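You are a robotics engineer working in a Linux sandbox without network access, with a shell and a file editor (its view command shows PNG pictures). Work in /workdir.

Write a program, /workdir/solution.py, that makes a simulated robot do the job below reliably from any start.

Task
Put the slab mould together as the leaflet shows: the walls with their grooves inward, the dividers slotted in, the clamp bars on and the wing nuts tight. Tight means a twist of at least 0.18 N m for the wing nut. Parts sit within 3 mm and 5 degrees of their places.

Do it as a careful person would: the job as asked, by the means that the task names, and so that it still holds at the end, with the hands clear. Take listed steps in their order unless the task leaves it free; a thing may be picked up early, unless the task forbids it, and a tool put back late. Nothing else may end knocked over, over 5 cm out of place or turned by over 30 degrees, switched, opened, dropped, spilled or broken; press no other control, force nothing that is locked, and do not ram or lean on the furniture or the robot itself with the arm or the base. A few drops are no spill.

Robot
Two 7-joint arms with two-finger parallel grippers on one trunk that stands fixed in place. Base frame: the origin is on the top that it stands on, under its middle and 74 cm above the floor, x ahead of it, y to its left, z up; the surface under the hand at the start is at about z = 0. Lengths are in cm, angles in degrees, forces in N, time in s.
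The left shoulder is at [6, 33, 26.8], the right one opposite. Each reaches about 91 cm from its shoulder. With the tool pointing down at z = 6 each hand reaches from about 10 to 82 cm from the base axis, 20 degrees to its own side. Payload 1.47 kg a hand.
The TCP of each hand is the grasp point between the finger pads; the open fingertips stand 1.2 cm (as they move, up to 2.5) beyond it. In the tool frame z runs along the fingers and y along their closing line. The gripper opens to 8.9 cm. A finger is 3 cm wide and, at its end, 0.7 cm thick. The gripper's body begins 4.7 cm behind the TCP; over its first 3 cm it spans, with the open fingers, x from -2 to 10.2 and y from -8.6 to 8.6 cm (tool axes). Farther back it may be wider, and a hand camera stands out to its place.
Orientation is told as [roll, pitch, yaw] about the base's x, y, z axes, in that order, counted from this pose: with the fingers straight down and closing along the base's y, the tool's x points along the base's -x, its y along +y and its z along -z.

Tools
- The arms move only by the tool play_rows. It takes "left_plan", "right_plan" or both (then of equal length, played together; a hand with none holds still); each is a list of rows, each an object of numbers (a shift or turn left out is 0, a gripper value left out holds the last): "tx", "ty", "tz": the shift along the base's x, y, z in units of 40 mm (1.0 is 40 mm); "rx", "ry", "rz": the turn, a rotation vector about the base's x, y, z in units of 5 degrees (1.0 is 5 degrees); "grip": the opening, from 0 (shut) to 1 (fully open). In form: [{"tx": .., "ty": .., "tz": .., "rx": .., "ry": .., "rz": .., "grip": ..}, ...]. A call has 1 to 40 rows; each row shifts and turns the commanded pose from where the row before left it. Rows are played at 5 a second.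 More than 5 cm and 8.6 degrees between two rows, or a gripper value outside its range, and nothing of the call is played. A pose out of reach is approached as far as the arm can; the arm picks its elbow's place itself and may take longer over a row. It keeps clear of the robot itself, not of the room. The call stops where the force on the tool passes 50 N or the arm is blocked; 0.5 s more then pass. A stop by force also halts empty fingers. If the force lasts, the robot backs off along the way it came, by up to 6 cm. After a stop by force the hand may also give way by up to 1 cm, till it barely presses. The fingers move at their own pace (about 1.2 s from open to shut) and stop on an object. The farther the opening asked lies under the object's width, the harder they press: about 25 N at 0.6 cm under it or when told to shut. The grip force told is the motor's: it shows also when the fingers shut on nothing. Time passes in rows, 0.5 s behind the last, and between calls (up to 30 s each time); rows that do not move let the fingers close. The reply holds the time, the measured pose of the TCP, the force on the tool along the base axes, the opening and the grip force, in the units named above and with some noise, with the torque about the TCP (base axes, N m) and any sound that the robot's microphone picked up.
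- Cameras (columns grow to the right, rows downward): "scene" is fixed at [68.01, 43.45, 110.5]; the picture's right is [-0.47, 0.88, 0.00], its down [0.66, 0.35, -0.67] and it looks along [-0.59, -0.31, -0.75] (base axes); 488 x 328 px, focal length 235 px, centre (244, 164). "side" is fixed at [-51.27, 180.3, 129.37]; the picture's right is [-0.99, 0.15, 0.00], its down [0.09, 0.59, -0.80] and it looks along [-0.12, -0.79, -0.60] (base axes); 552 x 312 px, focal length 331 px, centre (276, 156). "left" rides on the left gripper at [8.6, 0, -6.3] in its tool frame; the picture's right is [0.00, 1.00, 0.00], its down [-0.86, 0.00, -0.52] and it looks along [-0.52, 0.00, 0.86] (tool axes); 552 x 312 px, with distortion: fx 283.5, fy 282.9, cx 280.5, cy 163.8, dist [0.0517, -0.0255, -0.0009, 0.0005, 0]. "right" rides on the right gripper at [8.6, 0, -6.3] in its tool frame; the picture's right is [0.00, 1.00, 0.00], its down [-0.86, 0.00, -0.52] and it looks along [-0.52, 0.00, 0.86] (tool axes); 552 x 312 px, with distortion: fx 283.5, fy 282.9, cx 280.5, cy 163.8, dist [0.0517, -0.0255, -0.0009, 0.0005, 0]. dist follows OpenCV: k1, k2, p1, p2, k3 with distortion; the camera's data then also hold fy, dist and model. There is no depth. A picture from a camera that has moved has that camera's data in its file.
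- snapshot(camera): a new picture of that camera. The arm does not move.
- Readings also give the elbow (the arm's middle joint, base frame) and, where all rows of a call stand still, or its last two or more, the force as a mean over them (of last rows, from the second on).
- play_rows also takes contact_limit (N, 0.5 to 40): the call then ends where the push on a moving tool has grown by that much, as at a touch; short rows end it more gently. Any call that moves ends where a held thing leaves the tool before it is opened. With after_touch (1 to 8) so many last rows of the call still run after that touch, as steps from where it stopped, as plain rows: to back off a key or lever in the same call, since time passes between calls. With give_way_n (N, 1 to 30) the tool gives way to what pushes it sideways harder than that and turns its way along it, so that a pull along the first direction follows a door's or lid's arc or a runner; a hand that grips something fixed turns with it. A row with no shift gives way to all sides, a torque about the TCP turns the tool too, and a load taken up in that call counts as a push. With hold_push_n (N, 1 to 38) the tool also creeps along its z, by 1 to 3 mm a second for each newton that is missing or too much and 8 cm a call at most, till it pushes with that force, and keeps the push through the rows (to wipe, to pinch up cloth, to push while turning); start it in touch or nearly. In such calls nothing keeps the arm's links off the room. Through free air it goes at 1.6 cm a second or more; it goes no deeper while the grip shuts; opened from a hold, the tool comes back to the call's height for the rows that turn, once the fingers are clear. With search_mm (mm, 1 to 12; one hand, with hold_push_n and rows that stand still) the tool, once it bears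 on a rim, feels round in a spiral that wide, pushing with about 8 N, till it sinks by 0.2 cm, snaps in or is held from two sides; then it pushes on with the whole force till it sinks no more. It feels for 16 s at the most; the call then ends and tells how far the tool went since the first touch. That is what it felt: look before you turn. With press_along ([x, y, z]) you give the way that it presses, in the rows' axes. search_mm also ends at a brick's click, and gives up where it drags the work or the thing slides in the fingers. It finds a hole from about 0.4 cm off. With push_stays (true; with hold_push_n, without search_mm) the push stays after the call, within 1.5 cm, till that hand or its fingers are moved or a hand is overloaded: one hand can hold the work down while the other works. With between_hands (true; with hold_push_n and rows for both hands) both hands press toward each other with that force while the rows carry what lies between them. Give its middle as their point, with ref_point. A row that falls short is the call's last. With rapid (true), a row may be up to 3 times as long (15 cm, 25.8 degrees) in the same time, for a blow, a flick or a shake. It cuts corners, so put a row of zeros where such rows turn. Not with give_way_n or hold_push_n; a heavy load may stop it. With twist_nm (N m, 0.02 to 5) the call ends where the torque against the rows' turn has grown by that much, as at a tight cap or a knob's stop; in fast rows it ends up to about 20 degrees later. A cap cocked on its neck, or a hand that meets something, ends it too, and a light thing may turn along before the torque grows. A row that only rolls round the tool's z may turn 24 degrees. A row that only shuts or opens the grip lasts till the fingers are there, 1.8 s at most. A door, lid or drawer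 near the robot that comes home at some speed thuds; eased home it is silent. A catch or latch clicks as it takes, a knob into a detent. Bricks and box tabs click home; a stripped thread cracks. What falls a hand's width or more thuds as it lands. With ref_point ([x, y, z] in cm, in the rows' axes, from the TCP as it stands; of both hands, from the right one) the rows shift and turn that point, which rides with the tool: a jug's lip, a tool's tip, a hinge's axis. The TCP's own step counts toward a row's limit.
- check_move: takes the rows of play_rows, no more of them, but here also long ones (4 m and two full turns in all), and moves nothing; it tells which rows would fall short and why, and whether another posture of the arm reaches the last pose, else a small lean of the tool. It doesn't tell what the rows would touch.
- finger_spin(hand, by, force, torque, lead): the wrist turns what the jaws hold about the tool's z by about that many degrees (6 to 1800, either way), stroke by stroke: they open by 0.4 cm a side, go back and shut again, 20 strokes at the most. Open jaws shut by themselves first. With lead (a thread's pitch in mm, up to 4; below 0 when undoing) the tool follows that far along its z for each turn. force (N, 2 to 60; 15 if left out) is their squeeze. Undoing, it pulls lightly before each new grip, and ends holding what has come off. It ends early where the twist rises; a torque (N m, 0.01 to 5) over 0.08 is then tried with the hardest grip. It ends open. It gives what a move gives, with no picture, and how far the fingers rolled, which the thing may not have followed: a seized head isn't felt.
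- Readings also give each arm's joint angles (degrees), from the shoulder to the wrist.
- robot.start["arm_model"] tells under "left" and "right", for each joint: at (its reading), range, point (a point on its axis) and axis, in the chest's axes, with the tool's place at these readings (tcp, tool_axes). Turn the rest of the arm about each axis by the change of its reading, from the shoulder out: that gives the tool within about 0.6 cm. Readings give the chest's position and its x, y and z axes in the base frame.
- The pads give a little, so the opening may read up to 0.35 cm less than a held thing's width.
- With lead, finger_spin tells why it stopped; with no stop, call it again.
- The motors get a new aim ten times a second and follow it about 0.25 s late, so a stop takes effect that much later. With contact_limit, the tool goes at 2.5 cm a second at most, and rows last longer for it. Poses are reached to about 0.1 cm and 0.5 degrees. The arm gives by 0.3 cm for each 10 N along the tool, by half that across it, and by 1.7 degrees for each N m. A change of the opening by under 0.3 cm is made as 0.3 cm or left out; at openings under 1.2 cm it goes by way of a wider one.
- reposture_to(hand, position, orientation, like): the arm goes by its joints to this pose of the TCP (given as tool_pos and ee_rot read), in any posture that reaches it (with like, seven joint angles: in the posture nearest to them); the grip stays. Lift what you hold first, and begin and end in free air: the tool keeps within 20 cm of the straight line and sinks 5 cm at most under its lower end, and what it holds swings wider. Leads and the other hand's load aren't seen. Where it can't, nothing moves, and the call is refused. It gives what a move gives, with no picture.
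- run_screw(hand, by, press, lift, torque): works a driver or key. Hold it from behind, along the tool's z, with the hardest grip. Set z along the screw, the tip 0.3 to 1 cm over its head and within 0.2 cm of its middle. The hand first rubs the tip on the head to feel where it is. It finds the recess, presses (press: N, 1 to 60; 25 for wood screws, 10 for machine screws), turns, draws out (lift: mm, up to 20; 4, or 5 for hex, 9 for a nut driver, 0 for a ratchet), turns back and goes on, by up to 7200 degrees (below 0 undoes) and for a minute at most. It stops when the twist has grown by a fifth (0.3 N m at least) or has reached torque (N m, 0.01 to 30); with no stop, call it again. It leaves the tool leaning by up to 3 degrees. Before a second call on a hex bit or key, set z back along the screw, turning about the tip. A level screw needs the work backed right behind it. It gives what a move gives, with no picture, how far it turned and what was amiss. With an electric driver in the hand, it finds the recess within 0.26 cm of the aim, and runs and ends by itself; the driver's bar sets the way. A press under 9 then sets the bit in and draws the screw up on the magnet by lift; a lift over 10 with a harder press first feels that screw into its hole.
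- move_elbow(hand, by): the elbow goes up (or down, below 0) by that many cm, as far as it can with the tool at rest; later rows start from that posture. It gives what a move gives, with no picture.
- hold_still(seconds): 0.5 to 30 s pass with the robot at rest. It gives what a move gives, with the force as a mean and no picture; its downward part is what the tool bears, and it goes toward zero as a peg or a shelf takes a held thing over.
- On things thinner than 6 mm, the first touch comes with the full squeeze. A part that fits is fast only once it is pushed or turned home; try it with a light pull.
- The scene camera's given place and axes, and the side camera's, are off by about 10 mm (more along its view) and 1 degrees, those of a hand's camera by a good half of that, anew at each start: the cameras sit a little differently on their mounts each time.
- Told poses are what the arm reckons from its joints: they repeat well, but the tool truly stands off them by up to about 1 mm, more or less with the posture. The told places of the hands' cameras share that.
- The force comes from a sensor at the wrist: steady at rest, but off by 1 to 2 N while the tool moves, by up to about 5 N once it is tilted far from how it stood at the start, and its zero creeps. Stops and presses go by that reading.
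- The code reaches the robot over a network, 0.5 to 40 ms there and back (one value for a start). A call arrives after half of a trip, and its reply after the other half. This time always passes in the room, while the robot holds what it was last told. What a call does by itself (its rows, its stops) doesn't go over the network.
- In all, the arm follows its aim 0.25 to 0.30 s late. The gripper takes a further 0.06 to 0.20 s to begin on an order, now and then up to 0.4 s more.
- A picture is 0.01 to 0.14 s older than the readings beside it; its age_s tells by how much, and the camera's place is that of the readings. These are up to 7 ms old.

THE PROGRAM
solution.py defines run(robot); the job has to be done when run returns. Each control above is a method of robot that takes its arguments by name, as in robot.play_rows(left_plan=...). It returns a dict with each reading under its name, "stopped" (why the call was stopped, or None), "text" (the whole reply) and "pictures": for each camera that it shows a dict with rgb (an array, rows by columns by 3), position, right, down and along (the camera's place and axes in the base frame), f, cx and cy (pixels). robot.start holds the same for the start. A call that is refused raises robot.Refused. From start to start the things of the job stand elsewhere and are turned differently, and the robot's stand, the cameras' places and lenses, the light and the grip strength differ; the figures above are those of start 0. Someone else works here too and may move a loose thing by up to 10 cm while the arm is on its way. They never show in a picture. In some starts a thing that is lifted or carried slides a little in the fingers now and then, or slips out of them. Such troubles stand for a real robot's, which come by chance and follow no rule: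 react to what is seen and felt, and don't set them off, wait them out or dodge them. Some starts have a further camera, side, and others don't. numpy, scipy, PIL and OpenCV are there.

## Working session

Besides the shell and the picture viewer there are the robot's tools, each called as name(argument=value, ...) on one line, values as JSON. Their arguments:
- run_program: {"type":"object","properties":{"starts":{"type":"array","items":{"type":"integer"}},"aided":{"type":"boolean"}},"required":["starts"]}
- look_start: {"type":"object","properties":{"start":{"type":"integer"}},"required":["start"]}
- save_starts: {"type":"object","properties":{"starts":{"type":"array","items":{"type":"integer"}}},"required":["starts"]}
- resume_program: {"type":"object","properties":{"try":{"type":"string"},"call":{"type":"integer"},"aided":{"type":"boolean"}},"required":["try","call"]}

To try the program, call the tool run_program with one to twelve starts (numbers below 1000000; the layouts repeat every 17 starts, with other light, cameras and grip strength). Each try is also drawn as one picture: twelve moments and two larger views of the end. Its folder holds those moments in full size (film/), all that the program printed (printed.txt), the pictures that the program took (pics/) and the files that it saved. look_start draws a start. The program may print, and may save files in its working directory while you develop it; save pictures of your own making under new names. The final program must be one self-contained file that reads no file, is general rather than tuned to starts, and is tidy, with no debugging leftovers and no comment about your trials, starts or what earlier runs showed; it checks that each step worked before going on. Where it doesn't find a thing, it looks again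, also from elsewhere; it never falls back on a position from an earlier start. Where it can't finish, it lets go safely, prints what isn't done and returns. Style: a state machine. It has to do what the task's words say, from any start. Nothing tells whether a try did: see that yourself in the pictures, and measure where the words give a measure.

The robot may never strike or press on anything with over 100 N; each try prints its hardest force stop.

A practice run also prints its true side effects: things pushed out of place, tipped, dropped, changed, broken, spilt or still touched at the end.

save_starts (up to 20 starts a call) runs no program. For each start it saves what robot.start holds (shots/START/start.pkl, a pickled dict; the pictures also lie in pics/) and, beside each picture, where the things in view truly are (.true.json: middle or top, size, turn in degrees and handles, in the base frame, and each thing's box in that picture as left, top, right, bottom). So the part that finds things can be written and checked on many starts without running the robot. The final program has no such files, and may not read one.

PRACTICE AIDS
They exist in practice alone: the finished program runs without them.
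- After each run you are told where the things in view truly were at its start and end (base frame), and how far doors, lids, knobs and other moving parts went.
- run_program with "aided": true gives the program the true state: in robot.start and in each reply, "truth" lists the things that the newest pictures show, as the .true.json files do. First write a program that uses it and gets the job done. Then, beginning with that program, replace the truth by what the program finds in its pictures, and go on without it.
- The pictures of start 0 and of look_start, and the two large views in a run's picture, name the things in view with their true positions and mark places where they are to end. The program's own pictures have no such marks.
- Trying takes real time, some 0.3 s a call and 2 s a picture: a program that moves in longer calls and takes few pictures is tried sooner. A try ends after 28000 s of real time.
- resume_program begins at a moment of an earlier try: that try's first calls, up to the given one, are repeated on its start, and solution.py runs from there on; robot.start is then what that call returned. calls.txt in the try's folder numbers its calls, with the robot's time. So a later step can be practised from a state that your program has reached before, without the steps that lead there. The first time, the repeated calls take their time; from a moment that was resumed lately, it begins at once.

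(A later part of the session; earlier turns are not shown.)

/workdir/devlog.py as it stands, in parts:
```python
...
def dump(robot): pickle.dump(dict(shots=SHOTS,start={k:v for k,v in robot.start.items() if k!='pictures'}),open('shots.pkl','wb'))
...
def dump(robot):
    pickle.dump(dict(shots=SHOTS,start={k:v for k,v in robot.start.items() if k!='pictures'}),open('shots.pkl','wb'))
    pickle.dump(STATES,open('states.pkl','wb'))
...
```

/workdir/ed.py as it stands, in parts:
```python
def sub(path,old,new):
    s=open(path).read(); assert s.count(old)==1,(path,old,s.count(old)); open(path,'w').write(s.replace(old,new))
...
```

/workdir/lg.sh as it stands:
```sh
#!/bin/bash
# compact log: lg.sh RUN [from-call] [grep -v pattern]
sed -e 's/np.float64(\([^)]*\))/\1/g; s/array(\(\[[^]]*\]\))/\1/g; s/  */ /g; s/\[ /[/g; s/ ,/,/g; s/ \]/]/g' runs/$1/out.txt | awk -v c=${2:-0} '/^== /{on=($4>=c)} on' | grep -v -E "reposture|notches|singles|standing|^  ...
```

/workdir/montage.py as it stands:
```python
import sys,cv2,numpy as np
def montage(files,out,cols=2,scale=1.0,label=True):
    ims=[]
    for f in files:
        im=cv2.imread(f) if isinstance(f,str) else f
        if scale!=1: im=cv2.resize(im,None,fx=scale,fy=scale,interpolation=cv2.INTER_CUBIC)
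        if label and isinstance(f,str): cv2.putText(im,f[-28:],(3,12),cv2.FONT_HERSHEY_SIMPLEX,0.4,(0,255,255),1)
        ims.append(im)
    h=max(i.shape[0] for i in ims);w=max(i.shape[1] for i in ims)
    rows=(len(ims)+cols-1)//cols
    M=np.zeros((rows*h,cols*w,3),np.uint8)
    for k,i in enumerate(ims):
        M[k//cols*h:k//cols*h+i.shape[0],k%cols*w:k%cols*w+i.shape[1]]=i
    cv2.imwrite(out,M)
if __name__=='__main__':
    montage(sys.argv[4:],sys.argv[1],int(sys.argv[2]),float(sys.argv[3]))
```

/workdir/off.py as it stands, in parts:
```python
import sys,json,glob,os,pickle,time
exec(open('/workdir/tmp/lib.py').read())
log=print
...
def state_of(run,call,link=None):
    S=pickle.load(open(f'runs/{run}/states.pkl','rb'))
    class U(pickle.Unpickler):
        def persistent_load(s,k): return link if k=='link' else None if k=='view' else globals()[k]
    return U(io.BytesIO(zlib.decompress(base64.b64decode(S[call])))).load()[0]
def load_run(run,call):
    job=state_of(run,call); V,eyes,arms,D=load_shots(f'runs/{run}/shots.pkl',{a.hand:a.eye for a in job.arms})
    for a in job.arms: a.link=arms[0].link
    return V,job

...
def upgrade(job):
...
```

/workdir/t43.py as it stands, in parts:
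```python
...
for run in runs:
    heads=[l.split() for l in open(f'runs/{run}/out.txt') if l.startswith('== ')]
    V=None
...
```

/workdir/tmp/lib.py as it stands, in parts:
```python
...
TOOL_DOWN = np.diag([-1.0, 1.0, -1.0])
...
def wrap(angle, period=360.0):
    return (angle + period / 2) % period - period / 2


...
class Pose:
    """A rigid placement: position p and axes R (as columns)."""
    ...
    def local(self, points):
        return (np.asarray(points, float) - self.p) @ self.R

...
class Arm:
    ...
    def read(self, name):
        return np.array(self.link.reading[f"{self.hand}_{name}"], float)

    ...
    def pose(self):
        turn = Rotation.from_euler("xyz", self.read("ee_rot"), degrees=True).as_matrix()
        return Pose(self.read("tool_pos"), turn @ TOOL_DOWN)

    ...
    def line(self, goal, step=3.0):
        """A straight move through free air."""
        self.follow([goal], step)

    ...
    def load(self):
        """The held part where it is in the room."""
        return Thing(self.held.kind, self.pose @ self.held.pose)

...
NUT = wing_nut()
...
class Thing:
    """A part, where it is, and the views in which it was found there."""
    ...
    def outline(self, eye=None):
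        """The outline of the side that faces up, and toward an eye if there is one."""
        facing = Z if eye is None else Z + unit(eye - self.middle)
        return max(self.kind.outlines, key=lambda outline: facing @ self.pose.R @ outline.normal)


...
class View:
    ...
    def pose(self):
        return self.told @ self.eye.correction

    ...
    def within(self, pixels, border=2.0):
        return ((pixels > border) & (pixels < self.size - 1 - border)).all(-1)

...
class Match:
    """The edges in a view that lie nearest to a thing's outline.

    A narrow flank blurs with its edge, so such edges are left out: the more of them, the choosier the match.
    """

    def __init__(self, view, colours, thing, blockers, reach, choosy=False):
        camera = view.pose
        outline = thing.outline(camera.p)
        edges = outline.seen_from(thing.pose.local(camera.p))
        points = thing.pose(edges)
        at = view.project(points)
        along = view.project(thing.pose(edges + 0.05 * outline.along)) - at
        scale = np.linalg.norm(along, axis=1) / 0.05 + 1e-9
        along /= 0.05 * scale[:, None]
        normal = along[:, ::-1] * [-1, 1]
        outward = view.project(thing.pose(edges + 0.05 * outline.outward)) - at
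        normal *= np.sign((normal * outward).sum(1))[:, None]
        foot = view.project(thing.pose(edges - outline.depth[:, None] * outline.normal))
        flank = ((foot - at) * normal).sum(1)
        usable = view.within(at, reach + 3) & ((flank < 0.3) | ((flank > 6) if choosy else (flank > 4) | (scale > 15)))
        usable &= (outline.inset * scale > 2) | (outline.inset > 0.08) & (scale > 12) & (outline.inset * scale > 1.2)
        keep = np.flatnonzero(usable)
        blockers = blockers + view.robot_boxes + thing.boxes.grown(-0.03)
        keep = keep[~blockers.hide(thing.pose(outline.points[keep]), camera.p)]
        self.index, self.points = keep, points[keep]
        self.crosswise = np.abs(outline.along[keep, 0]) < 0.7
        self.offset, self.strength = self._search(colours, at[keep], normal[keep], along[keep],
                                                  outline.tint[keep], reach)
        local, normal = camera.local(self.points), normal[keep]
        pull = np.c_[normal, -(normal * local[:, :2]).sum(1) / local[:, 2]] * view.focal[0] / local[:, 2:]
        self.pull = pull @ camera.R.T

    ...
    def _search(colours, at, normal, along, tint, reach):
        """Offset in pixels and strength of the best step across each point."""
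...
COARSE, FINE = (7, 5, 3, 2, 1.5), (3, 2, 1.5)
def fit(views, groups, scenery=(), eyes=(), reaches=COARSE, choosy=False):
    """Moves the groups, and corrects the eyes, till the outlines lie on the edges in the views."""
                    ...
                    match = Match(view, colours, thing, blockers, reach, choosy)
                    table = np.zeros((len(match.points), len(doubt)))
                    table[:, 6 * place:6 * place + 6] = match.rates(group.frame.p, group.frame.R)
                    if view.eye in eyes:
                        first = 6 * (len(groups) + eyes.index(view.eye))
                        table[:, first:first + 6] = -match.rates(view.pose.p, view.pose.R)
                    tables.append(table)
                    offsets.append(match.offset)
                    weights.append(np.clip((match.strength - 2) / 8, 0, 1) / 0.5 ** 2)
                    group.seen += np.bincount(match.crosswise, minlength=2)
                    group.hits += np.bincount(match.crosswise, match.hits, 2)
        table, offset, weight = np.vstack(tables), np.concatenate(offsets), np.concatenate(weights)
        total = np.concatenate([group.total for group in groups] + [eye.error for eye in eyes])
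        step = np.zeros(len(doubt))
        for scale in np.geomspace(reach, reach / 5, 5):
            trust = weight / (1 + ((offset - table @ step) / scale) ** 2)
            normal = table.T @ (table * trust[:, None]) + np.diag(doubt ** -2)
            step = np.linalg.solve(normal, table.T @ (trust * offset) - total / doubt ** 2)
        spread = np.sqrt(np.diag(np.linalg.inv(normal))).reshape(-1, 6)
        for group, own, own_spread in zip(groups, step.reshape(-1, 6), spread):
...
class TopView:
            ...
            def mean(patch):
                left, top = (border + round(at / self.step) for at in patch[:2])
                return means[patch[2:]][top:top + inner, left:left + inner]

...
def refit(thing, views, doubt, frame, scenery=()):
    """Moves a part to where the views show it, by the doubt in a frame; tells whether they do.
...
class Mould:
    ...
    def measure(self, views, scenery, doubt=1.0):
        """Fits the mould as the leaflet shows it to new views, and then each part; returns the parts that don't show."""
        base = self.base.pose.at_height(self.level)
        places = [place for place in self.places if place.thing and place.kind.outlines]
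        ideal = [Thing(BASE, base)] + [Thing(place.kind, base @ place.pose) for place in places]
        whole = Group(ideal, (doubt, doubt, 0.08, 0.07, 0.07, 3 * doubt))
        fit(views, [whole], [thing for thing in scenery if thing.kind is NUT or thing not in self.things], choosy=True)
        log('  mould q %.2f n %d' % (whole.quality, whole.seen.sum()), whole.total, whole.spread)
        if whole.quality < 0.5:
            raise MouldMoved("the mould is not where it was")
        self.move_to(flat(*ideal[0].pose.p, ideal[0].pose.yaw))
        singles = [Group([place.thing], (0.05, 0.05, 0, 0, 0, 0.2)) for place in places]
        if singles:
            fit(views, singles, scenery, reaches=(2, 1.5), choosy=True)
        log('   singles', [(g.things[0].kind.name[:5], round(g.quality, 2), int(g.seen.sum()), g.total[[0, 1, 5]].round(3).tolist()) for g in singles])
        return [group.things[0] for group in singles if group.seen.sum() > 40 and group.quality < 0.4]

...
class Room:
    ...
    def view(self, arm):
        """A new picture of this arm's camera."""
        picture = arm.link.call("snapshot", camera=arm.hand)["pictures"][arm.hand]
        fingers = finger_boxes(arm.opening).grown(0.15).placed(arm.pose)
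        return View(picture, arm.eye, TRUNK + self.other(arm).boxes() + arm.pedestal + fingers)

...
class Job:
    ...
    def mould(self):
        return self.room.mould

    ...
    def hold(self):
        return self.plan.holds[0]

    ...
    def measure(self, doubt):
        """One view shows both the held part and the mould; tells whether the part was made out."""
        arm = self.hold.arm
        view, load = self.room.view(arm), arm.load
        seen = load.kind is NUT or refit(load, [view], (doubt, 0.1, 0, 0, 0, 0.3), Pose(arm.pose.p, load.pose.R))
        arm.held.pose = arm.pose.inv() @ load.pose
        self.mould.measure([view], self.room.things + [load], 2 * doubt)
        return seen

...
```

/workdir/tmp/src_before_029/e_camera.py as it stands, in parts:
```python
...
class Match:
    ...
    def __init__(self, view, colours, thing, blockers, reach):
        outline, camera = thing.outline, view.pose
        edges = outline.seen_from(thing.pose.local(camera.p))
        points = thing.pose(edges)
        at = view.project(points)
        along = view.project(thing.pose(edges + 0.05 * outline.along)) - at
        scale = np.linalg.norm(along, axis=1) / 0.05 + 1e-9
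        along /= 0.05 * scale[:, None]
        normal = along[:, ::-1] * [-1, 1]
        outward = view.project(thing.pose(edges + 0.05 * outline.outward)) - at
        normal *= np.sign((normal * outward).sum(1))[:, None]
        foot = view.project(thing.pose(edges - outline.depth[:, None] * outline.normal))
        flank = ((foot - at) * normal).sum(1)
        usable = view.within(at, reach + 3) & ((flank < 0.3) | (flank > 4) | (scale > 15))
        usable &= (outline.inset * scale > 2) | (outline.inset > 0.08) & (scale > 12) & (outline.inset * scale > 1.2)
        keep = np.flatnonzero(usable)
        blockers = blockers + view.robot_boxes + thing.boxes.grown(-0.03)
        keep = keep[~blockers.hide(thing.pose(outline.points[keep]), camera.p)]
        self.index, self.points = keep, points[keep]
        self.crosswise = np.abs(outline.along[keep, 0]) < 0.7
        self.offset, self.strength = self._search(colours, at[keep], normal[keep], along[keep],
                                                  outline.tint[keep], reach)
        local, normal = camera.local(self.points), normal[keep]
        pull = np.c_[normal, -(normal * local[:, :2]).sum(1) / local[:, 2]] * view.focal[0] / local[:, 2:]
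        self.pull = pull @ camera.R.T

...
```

```bash
cd /workdir; cat > t55.py <<'E'
exec(open('off.py').read())
import re
for run in sorted(glob.glob(sys.argv[1])):
    D=pickle.load(open(run+'/shots.pkl','rb')); print('#',run); line=''
    for i,s in enumerate(D['shots']):
        r=s['reading']; h=s['hand']; w=r[h+'_gripper_width']
        if s['tag'] in('set_level','line_up') and w<0.5:
            P=Pose(r[h+'_tool_pos'],Rotation.from_euler('xyz',r[h+'_ee_rot'],degrees=True).as_matrix()@TOOL_DOWN)
            ts=[t for t in r.get('truth',[]) if 'nut' in t['name'] and np.linalg.norm(np.array(t['centre'])-P.p)<4]
            if ts:
                t=ts[0]; l=P.local(t['centre'])
                if s['tag']=='set_level': line+='\n  %d'%i
                line+=' | %5.2f %5.2f %4.2f t%d'%(l[0],l[1],l[2],t['tilt'])
    print(line[1:])
E
python t55.py 'runs/032*'
```

```text
# runs/032_start52
  92 |  0.24 -0.02 2.50 t1 |  0.23 -0.00 2.59 t1 |  0.26  0.05 2.55 t1
  98 |  0.17 -0.06 2.58 t1 |  0.09 -0.04 2.63 t0 |  0.13  0.00 2.58 t0
  116 |  0.12  0.00 2.60 t1 |  0.06  0.01 2.57 t1 |  0.04 -0.04 2.56 t1
  127 |  0.15 -0.05 2.53 t1 |  0.12  0.02 2.59 t1 |  0.06 -0.04 2.54 t1
# runs/032_start53
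  88 |  0.13 -0.01 2.79 t2 |  0.10  0.04 2.76 t2 |  0.14  0.03 2.73 t2
  99 |  0.11 -0.10 2.95 t4 |  0.05 -0.04 2.64 t0 |  0.05 -0.04 2.64 t0
  115 | -0.12 -0.02 2.56 t0 | -0.20 -0.02 2.58 t1 | -0.10 -0.07 2.82 t0
  126 |  0.00  0.00 2.70 t3 |  0.02 -0.04 2.72 t3 |  0.05 -0.05 2.65 t3
  129 |  0.03 -0.07 2.96 t0 | -0.13 -0.01 2.66 t0 | -0.13 -0.09 2.72 t0
# runs/032_start55
  88 | -0.04 -0.07 2.88 t3 | -0.10 -0.06 2.91 t3 | -0.03  0.04 2.90 t3
  99 |  0.07 -0.09 3.18 t4 |  0.05 -0.02 3.15 t3 |  0.05 -0.02 3.15 t3
  110 | -0.02 -0.05 3.00 t4 |  0.11  0.02 2.65 t0 |  0.12 -0.07 2.56 t0
  141 |  0.16 -0.08 2.96 t1 |  0.11 -0.04 2.78 t0 |  0.08  0.00 2.80 t0
# runs/032_start56
  87 | -0.11  0.03 2.70 t3 | -0.14  0.02 2.71 t3 | -0.07  0.03 2.74 t3
  93 | -0.16 -0.07 2.80 t3 | -0.19 -0.07 2.82 t2 | -0.18 -0.01 2.76 t2
  100 | -0.09 -0.02 2.88 t2 | -0.04 -0.08 2.92 t1 | -0.04 -0.09 2.94 t1
  133 | -0.21 -0.03 2.79 t4 | -0.22  0.03 2.74 t3 | -0.22 -0.05 2.69 t3
# runs/032_start59
  80 |  0.05 -0.02 2.94 t2 |  0.03 -0.11 2.88 t2 |  0.06 -0.04 2.84 t2
  86 |  0.17 -0.06 2.70 t0 |  0.15 -0.01 2.71 t0 |  0.13 -0.07 2.78 t0
  97 | -0.04 -0.02 2.93 t3 | -0.02 -0.01 2.85 t3 | -0.02 -0.11 2.85 t3
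  116 |  0.05 -0.06 2.80 t1 |  0.08 -0.02 2.73 t1 |  0.07 -0.05 2.78 t1
# runs/032_start60
  115 | -0.02 -0.05 2.76 t1 |  0.03  0.04 2.74 t1 |  0.01 -0.01 2.72 t1
  121 |  0.07 -0.05 2.70 t1 |  0.11  0.01 2.72 t1 |  0.11  0.04 2.73 t1
  127 |  0.22 -0.02 2.88 t6 |  0.15  0.00 2.61 t0 |  0.15  0.00 2.61 t0
  138 | -0.09 -0.03 2.73 t2 | -0.05 -0.05 2.73 t2 | -0.05 -0.05 2.73 t2
# runs/032_start61
  85 | -0.09 -0.01 2.85 t1 | -0.13 -0.04 3.14 t1 | -0.17 -0.01 3.16 t1
  88 | -0.05  0.01 2.95 t0 |  0.14 -0.01 2.80 t0 |  0.13 -0.03 2.77 t0
  96 |  0.22 -0.05 2.79 t2 |  0.22 -0.02 2.79 t2 |  0.21 -0.03 2.78 t2
  102 | -0.04  0.03 2.77 t1 |  0.02  0.03 2.72 t1 | -0.00  0.03 2.72 t1
  113 |  0.05 -0.02 2.80 t1 |  0.05 -0.05 2.85 t1 |  0.05 -0.05 2.84 t1
  129 | -0.08 -0.00 2.78 t4 | -0.09  0.02 2.59 t0 | -0.14  0.06 2.68 t0
# runs/032_start62
  83 |  0.07  0.03 2.70 t4 |  0.03  0.08 2.68 t4 |  0.05  0.02 2.75 t4
  106 |  0.13  0.00 2.79 t2 |  0.13  0.02 2.78 t2 |  0.13  0.02 2.78 t2
  117 |  0.12 -0.04 3.03 t4 |  0.13  0.05 2.58 t0 |  0.13  0.05 2.58 t0
  120 |  0.16  0.07 2.88 t1 |  0.20  0.07 2.66 t0 |  0.26  0.07 2.59 t0
  128 |  0.04 -0.01 2.63 t1 |  0.04  0.06 2.67 t1 |  0.04  0.06 2.67 t1
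# runs/032_start63

# runs/032_start64

# runs/032_start65
  80 |  0.04 -0.00 2.80 t2 |  0.07 -0.03 2.81 t1 |  0.01 -0.03 2.85 t1
  86 |  0.02 -0.02 3.04 t3 | -0.04  0.02 2.71 t0 |  0.00  0.05 2.72 t0
  97 |  0.10  0.00 2.90 t4 |  0.11  0.01 2.84 t4 |  0.14  0.01 2.89 t3
  111 |  0.00 -0.07 2.65 t0 |  0.02 -0.01 2.71 t0 |  0.05 -0.06 2.72 t0
# runs/032_start67
  85 |  0.16 -0.01 2.81 t2 |  0.18  0.05 2.76 t2 |  0.19  0.00 2.82 t2
  123 |  0.00 -0.01 2.73 t3 |  0.07  0.02 2.73 t4 |  0.07  0.02 2.73 t4
  134 |  0.01  0.01 2.66 t3 |  0.05 -0.02 2.69 t3 |  0.07  0.04 2.63 t3
```

```bash
cd /workdir; for r in runs/027* runs/028* runs/032*; do ./lg.sh ${r#runs/} | awk '/plan /{nut=($2=="wing"); two=($0~/left.*right|right.*left/)} nut&&/== seat/{n=0; on=1} on&&/peck/{n++; split($0,a,"]"); split(a[2],b," "); p=substr(b[1],2)","b[2]} on&&/== (run_down|regroup)/{printf "%s(%s)%d%s ", two?"":"d", p, n, ($2=="regroup"?"X":""); on=0} END{print ""}'; done | grep -v '^$'; grep -h "taken 0" runs/032*/out.txt | wc -l;  grep -h "  reach " runs/032*/out.txt | awk '{print $2,$3}' | sort | uniq -c
```

```text
(0.015,-0.02)1 (0.023,-0.006)1 (0.001,-0.035)1 (0.089,0.048)7 
(-0.021,-0.001)1 (0.002,0.003)1 (0.214,-0.113)16 (0.006,-0.01)1 
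(0.002,-0.007)1 (0.004,0.028)1 (-0.006,0.114)2 (0.009,0.011)1 
(-0.12,-0.078)4 (-0.085,0.055)3 (-0.136,0.066)3 (-0.013,-0.003)1 
(-0.104,-0.213)13 (0.004,-0.144)5 (-0.114,-0.049)4 (-0.025,-0.123)5 
(-0.027,0.002)1 (0.006,-0.012)1 (0.005,0.005)1 (0.009,-0.009)1 
d(0.003,0.007)1 (-0.103,-0.059)4 (-0.119,-0.081)4 (0.092,-0.07)6X (0.022,-0.021)1 
(-0.008,0.033)1 (0.257,0.017)17 (0.13,0.056)7 (0.094,-0.052)6 
(0.016,0.015)1 (-0.255,-0.006)11 (-0.132,0.073)3 (0.014,0.136)2 
(0.005,-0.002)1 (0.014,-0.014)1 (0.027,-0.016)1 (-0.006,-0.018)1 
(-0.108,0.065)3 (-0.141,-0.078)4 (0.22,-0.117)16 (-0.134,-0.092)4 
(-0.002,-0.257)14X (0.339,0.144)15X d(0.011,-0.014)1 (0.017,-0.141)5 (0.105,-0.085)6 (-0.12,-0.085)4 
(-0.02,0.017)1 (0.025,-0.117)5 (0.23,0.007)17X (-0.002,-0.034)15X d(0.006,-0.004)1 
(0.004,-0.032)1 (-0.024,-0.014)1 (0.106,-0.064)6 d(0.107,-0.064)6 
(0.009,-0.111)5 (-0.023,-0.02)1 (-0.101,-0.051)4 
40
     49 (0, 0)
      1 (0, 0.2)
```

```bash
cd /workdir; cp -r src tmp/src_before_033; cp tmp/lib.py tmp/lib_old.py; cat ed.py; cat > tmp/e1.py <<'E'
from ed import *
# --- matcher
sub('src/e_camera.py','''    A narrow flank blurs with its edge, so such edges are left out: the more of them, the choosier the match.
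''','''    A narrow flank blurs with its edge, so such edges are left out, or count for little in a choosy match.
    Toward a wide flank, a face shows by being brighter.
''')
sub('src/e_camera.py','''        usable = view.within(at, reach + 3) & ((flank < 0.3) | ((flank > 6) if choosy else (flank > 4) | (scale > 15)))
''','''        usable = view.within(at, reach + 3) & ((flank < 0.3) | (flank > 4) | (scale > 15))
''')
sub('src/e_camera.py','''        self.offset, self.strength = self._search(colours, at[keep], normal[keep], along[keep],
                                                  outline.tint[keep], reach)
''','''        self.worth = np.where(choosy & (flank[keep] > 0.3) & (flank[keep] < 6), 0.03, 1.0)
        tint = outline.tint[keep] + 0.3 * (flank[keep, None] > 4)
        self.offset, self.strength = self._search(colours, at[keep], normal[keep], along[keep], tint, reach)
''')
sub('src/e_camera.py','''                    weights.append(np.clip((match.strength - 2) / 8, 0, 1) / 0.5 ** 2)
                    group.seen += np.bincount(match.crosswise, minlength=2)
                    group.hits += np.bincount(match.crosswise, match.hits, 2)
''','''                    weights.append(match.worth * np.clip((match.strength - 2) / 8, 0, 1) / 0.5 ** 2)
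                    group.seen += np.bincount(match.crosswise, match.worth, 2)
                    group.hits += np.bincount(match.crosswise, match.worth * match.hits, 2)
''')
sub('src/fa_mould.py','''        fit(views, [whole], [thing for thing in scenery if thing.kind is NUT or thing not in self.things], choosy=True)
''','''        others = [thing for thing in scenery if thing.kind is NUT or thing not in self.things]
        fit(views, [whole], others, reaches=COARSE if doubt > 0.5 else (4,) + FINE, choosy=True)
''')
sub('src/fa_mould.py','''0.07, 0.07, 3 * doubt))''','''0.07, 0.07, 3 * doubt))''')
sub('src/h_job.py','''        self.mould.measure([view], self.room.things + [load], 2 * doubt)
''','''        self.mould.measure([view], self.room.things + [load], 0.15)
''')
E
PYTHONPATH=. python tmp/e1.py; ./build.sh devlog.py stop.py exp5.py; cat > t56.py <<'E'
import sys
lib=sys.argv.pop(1)
exec(open('off.py').read().replace('/workdir/tmp/lib.py',lib))
import re
log=lambda *a:None
out={}
for run in sorted(glob.glob(sys.argv[1])):
    run=run[5:]; txt=open(f'runs/{run}/out.txt').read()
    D=pickle.load(open(f'runs/{run}/shots.pkl','rb')); V=None
    for m in re.finditer(r'== line_up call (\d+) real \d+ clock [\d.]+ shot (\d+)',txt):
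        call,shot=int(m.group(1)),int(m.group(2))
        if V is None: V,job=load_run(run,call)
        job=state_of(run,call); upgrade(job); a=job.hold.arm
        if shot>=len(V) or V[shot].tag!='line_up' or not a.held: continue
        v=V[shot]; v.eye=a.eye; l=Thing(a.held.kind,v.tool@a.held.pose); l0=l.pose; b0=job.mould.base.pose; q=[]
        log=lambda *x:q.append(x)
        if l.kind is not NUT: refit(l,[v],(0.5,0.1,0,0,0,0.3),Pose(v.tool.p,l.pose.R))
        try: job.mould.measure([v],job.room.things+[l],1.0 if 'old' in lib else 0.15)
        except Trouble: pass
        out[run,call]=(l.kind.name,l0.local(l.pose.p),b0.local(job.mould.base.pose.p),wrap(job.mould.base.pose.yaw-b0.yaw),[x[0].strip() for x in q if 'single' not in x[0]])
pickle.dump(out,open(sys.argv[2],'wb'))
E
(python t56.py tmp/lib_old.py 'runs/032*' tmp/r_old.pkl &  python t56.py tmp/lib.py 'runs/032*' tmp/r_new.pkl; wait) 2>&1 | tail; cat > t57.py <<'E'
import pickle,numpy as np
np.set_printoptions(precision=2,suppress=True)
A,B=(pickle.load(open(f'tmp/r_{n}.pkl','rb')) for n in('old','new'))
for k in A:
    a,b=A[k],B[k]
    if abs(a[1]-b[1]).max()>.04 or abs(a[2]-b[2])[:2].max()>.05 or abs(a[3]-b[3])>.1: print(k[0][-2:],k[1],a[0][:7],'part',a[1][:2],b[1][:2],'mould',a[2][:2],b[2][:2],'%.2f %.2f'%(a[3],b[3]),[x[6:] for x in a[4]],[x[6:] for x in b[4]])
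for n,R in(('old',A),('new',B)):
    print(n,len(R),'mould rms',np.sqrt(np.mean([r[2]**2 for r in R.values()],0)),np.std([r[3] for r in R.values()]))
    for kind in('long wall','short wall','two-slot divider','one-slot divider','clamp bar'):
        q=np.array([[float(x) for x in r[4][0].split()[2:4]] for r in R.values() if r[0]==kind]); print('  ',kind,q.mean(0),q.min(0))
    print('  mould q',np.sort([float(r[4][-1].split()[2]) for r in R.values()])[:12])
E
python t57.py
```

```text
def sub(path,old,new):
    s=open(path).read(); assert s.count(old)==1,(path,old,s.count(old)); open(path,'w').write(s.replace(old,new))
def between(path,a,b,new):
    s=open(path).read(); assert s.count(a)==1,(a,s.count(a)); i=s.index(a); j=s.index(b,i+1) if b else len(s); open(path,'w').write(s[:i]+new+s[j:])
52 119 long wa part [-0.   -0.06] [-0.   -0.06] mould [-0.04  0.03] [0.01 0.03] 0.04 0.04 ['q 0.85 0.95', 'q 0.76 n 96'] ['q 0.85 0.95', 'q 0.77 n 97']
52 181 long wa part [-0.04  0.07] [-0.04  0.07] mould [0.17 0.01] [ 0.03 -0.03] -0.01 -0.00 ['q 0.94 0.88', 'q 0.69 n 108'] ['q 0.94 0.88', 'q 0.73 n 83']
53 144 long wa part [ 0.06 -0.02] [ 0.06 -0.02] mould [ 0.09 -0.05] [ 0.02 -0.04] -0.01 -0.01 ['q 0.91 0.61', 'q 0.76 n 76'] ['q 0.91 0.61', 'q 0.73 n 75']
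53 229 long wa part [-0.05 -0.03] [-0.05 -0.03] mould [-0.1   0.05] [-0.01  0.05] 0.05 0.01 ['q 0.91 0.90', 'q 1.00 n 43'] ['q 0.83 0.90', 'q 1.00 n 44']
55 235 long wa part [-0.04 -0.05] [-0.04 -0.05] mould [-0.11  0.08] [-0.01  0.06] 0.01 -0.01 ['q 0.93 0.87', 'q 0.82 n 92'] ['q 0.93 0.87', 'q 0.80 n 92']
55 377 long wa part [-0.11 -0.07] [-0.11 -0.07] mould [-0.03  0.1 ] [0.04 0.09] 0.01 -0.01 ['q 0.89 0.73', 'q 0.77 n 93'] ['q 0.89 0.73', 'q 0.76 n 94']
56 647 clamp b part [-0.04  0.02] [-0.08  0.01] mould [0.03 0.08] [0.03 0.08] -0.06 -0.05 ['q 0.81 0.71', 'q 0.92 n 419'] ['q 0.89 0.86', 'q 0.92 n 422']
61 130 long wa part [0.09 0.01] [0.09 0.02] mould [-0.24 -0.01] [-0.04 -0.01] -0.09 -0.11 ['q 0.86 0.89', 'q 0.98 n 81'] ['q 0.85 0.89', 'q 0.98 n 91']
61 186 long wa part [-0.04 -0.02] [-0.04 -0.02] mould [-0.12  0.04] [0.02 0.06] -0.01 0.01 ['q 1.00 0.95', 'q 0.81 n 80'] ['q 1.00 0.95', 'q 0.79 n 83']
61 775 wing nu part [0. 0.] [0. 0.] mould [-0.26  0.16] [-0.07  0.1 ] -0.08 -0.06 ['q 0.57 n 358'] ['q 0.58 n 356']
62 190 long wa part [ 0.04 -0.03] [ 0.04 -0.03] mould [0.21 0.01] [-0.04  0.01] 0.06 0.06 ['q 0.95 0.97', 'q 0.66 n 90'] ['q 0.95 0.97', 'q 0.86 n 79']
62 325 long wa part [-0.03 -0.05] [-0.03 -0.05] mould [-0.33 -0.01] [-0.02 -0.01] 0.02 0.00 ['q 0.96 0.97', 'q 0.88 n 64'] ['q 0.96 0.97', 'q 0.98 n 66']
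62 675 clamp b part [ 0.02 -0.02] [-0.02 -0.03] mould [0.02 0.05] [0.02 0.05] 0.07 0.07 ['q 0.79 0.71', 'q 0.92 n 416'] ['q 0.87 0.81', 'q 0.91 n 419']
63 193 long wa part [-0.02 -0.02] [-0.02 -0.02] mould [0.14 0.05] [-0.07  0.05] 0.09 0.08 ['q 0.99 0.95', 'q 0.58 n 95'] ['q 0.99 0.95', 'q 0.77 n 73']
63 291 long wa part [-0.02 -0.02] [-0.02 -0.02] mould [-0.02  0.05] [-0.08  0.04] 0.06 0.06 ['q 0.99 0.90', 'q 1.00 n 48'] ['q 0.99 0.90', 'q 0.79 n 62']
63 703 clamp b part [0.79 0.09] [-0.02  0.09] mould [-0.01 -0.05] [-0.01 -0.05] -0.01 -0.01 ['q 0.72 0.71', 'q 0.94 n 669'] ['q 0.94 0.95', 'q 0.94 n 673']
63 802 clamp b part [0.23 0.1 ] [-0.7   0.11] mould [0.01 0.01] [0.02 0.02] -0.06 -0.05 ['q 0.65 0.67', 'q 0.94 n 666'] ['q 0.97 0.95', 'q 0.92 n 683']
63 968 clamp b part [-0.02  0.08] [-0.96  0.08] mould [-0.05 -0.  ] [-0.04  0.  ] -0.11 -0.10 ['q 0.74 0.67', 'q 0.94 n 661'] ['q 0.97 0.95', 'q 0.93 n 691']
63 1106 clamp b part [0.05 0.12] [-0.89  0.11] mould [ 0.04 -0.01] [ 0.06 -0.  ] -0.08 -0.06 ['q 0.70 0.67', 'q 0.95 n 664'] ['q 0.97 0.95', 'q 0.94 n 695']
63 1276 clamp b part [-0.05  0.08] [-1.    0.08] mould [-0.    0.01] [0.01 0.01] -0.12 -0.10 ['q 0.67 0.62', 'q 0.96 n 652'] ['q 0.98 0.95', 'q 0.95 n 682']
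63 1405 clamp b part [0.01 0.11] [-0.94  0.11] mould [-0.04 -0.06] [-0.03 -0.05] -0.02 -0.01 ['q 0.72 0.62', 'q 0.95 n 672'] ['q 0.97 0.95', 'q 0.94 n 703']
63 1547 clamp b part [0.01 0.12] [-0.94  0.13] mould [ 0.03 -0.  ] [0.04 0.  ] -0.09 -0.08 ['q 0.64 0.62', 'q 0.96 n 667'] ['q 0.97 0.95', 'q 0.94 n 697']
63 1692 clamp b part [-0.04  0.15] [-0.98  0.15] mould [ 0.01 -0.02] [ 0.02 -0.02] -0.04 -0.04 ['q 0.68 0.67', 'q 0.93 n 671'] ['q 0.94 0.95', 'q 0.92 n 701']
63 1825 clamp b part [0.01 0.14] [-0.94  0.14] mould [ 0.01 -0.04] [ 0.03 -0.03] -0.10 -0.09 ['q 0.65 0.67', 'q 0.94 n 670'] ['q 0.94 0.95', 'q 0.93 n 700']
65 131 long wa part [0.02 0.05] [0.02 0.05] mould [ 0.15 -0.05] [-0.   -0.04] 0.01 0.01 ['q 0.98 0.92', 'q 0.71 n 76'] ['q 0.98 0.92', 'q 0.77 n 74']
65 240 long wa part [-0.03 -0.04] [-0.03 -0.04] mould [-0.08  0.04] [-0.03  0.02] 0.03 0.05 ['q 0.87 0.67', 'q 0.99 n 68'] ['q 0.87 0.67', 'q 0.85 n 81']
old 164 mould rms [0.06 0.04 0.04] 0.08433590570816929
   long wall [0.93 0.85] [0.75 0.55]
   short wall [0.89 0.94] [0.75 0.86]
   two-slot divider [0.86 0.61] [0.65 0.43]
   one-slot divider [0.92 0.86] [0.7  0.86]
   clamp bar [0.81 0.8 ] [0.64 0.62]
  mould q [0.56 0.56 0.57 0.57 0.58 0.58 0.59 0.61 0.64 0.66 0.66 0.67]
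new 164 mould rms [0.03 0.04 0.04] 0.08306750509683346
   long wall [0.93 0.85] [0.75 0.55]
   short wall [0.89 0.94] [0.75 0.86]
   two-slot divider [0.85 0.61] [0.58 0.43]
   one-slot divider [0.9  0.86] [0.67 0.86]
   clamp bar [0.89 0.88] [0.75 0.48]
  mould q [0.56 0.57 0.57 0.58 0.59 0.59 0.62 0.65 0.66 0.66 0.67 0.68]
```

```bash
cd /workdir && ls && wc -l src/* && cat build.sh ed.py stop.py exp5.py
```

```text
__pycache__
an1.py
ba.py
base_lib.py
build.sh
cal1.py
devlog.py
drop.py
dry.py
dry_old.py
dryall.sh
e1.py
ed.py
exp1.py
exp10.py
exp2.py
exp3.py
exp4.py
exp5.py
exp6.py
exp7.py
exp8.py
exp9.py
fit_base.py
fit_div.py
fit_walls.py
fitgeo.py
gripfit.py
layouts.py
lg.sh
montage.py
o1.py
o2.py
off.py
out.txt
pics
res.sh
runs
shots
show.py
show_truth.py
solution.py
src
start0
stop.py
stop2.py
t1.py
t10.py
t11.py
t12.py
t13.py
t14.py
t15.py
t16.py
t17.py
t2.py
t20.py
t21.py
t22.py
t23.py
t24.py
t25.py
t26.py
t27.py
t28.py
t29.py
t3.py
t30.py
t31.py
t32.py
t33.py
t34.py
t35.py
t4.py
t40.py
t41.py
t42.py
t43.py
t44.py
t45.py
t5.py
t50.py
t51.py
t52.py
t53.py
t54.py
t55.py
t56.py
t57.py
t6.py
t7.py
t8.py
t9.py
tmp
vlib.py
   120 src/a_head.py
    85 src/b_boxes.py
   311 src/c_arm.py
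   181 src/d_parts.py
   208 src/e_camera.py
   190 src/f_find.py
   118 src/f_nuts.py
   127 src/f_strays.py
    99 src/fa_mould.py
   217 src/g_room.py
   288 src/ga_grips.py
   697 src/h_job.py
  2641 total
#!/bin/bash
# usage: build.sh [extra dev files]; without extras: the final program (log lines stripped)
cd /workdir
if [ $# -eq 0 ]; then cat src/*.py | grep -v '^\s*log(' > solution.py; else cat src/*.py "$@" > solution.py; fi
cat src/*.py > tmp/lib.py
def sub(path,old,new):
    s=open(path).read(); assert s.count(old)==1,(path,old,s.count(old)); open(path,'w').write(s.replace(old,new))
def between(path,a,b,new):
    s=open(path).read(); assert s.count(a)==1,(a,s.count(a)); i=s.index(a); j=s.index(b,i+1) if b else len(s); open(path,'w').write(s[:i]+new+s[j:])

_T0=time.time()
def STOP(job,state): return time.time()-_T0>5400 or job.all_setbacks>12

def run(robot):
    if RESUME: CALLS[0]=RESUME[0]; job,state=load_state(robot,RESUME[1])
    else: job=Job(robot); state=job.look_around
    t0=time.time(); JOB[0]=job
    try:
        while state:
            save_state(job,state)
            TAG[0]=state.__name__; log('==',state.__name__,'call',CALLS[0],'real',round(time.time()-t0),'clock',job.arms[0].link.reading['clock'],'shot',len(SHOTS))
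            if STOP(job,state): break
            try: state=state()
            except Trouble as trouble: state=job.setback(state,trouble)
        log('end',round(time.time()-t0),len(SHOTS),'setbacks',job.all_setbacks)
    except Exception:
        import traceback; log(traceback.format_exc()); print(traceback.format_exc())
    finally: dump(robot)
```

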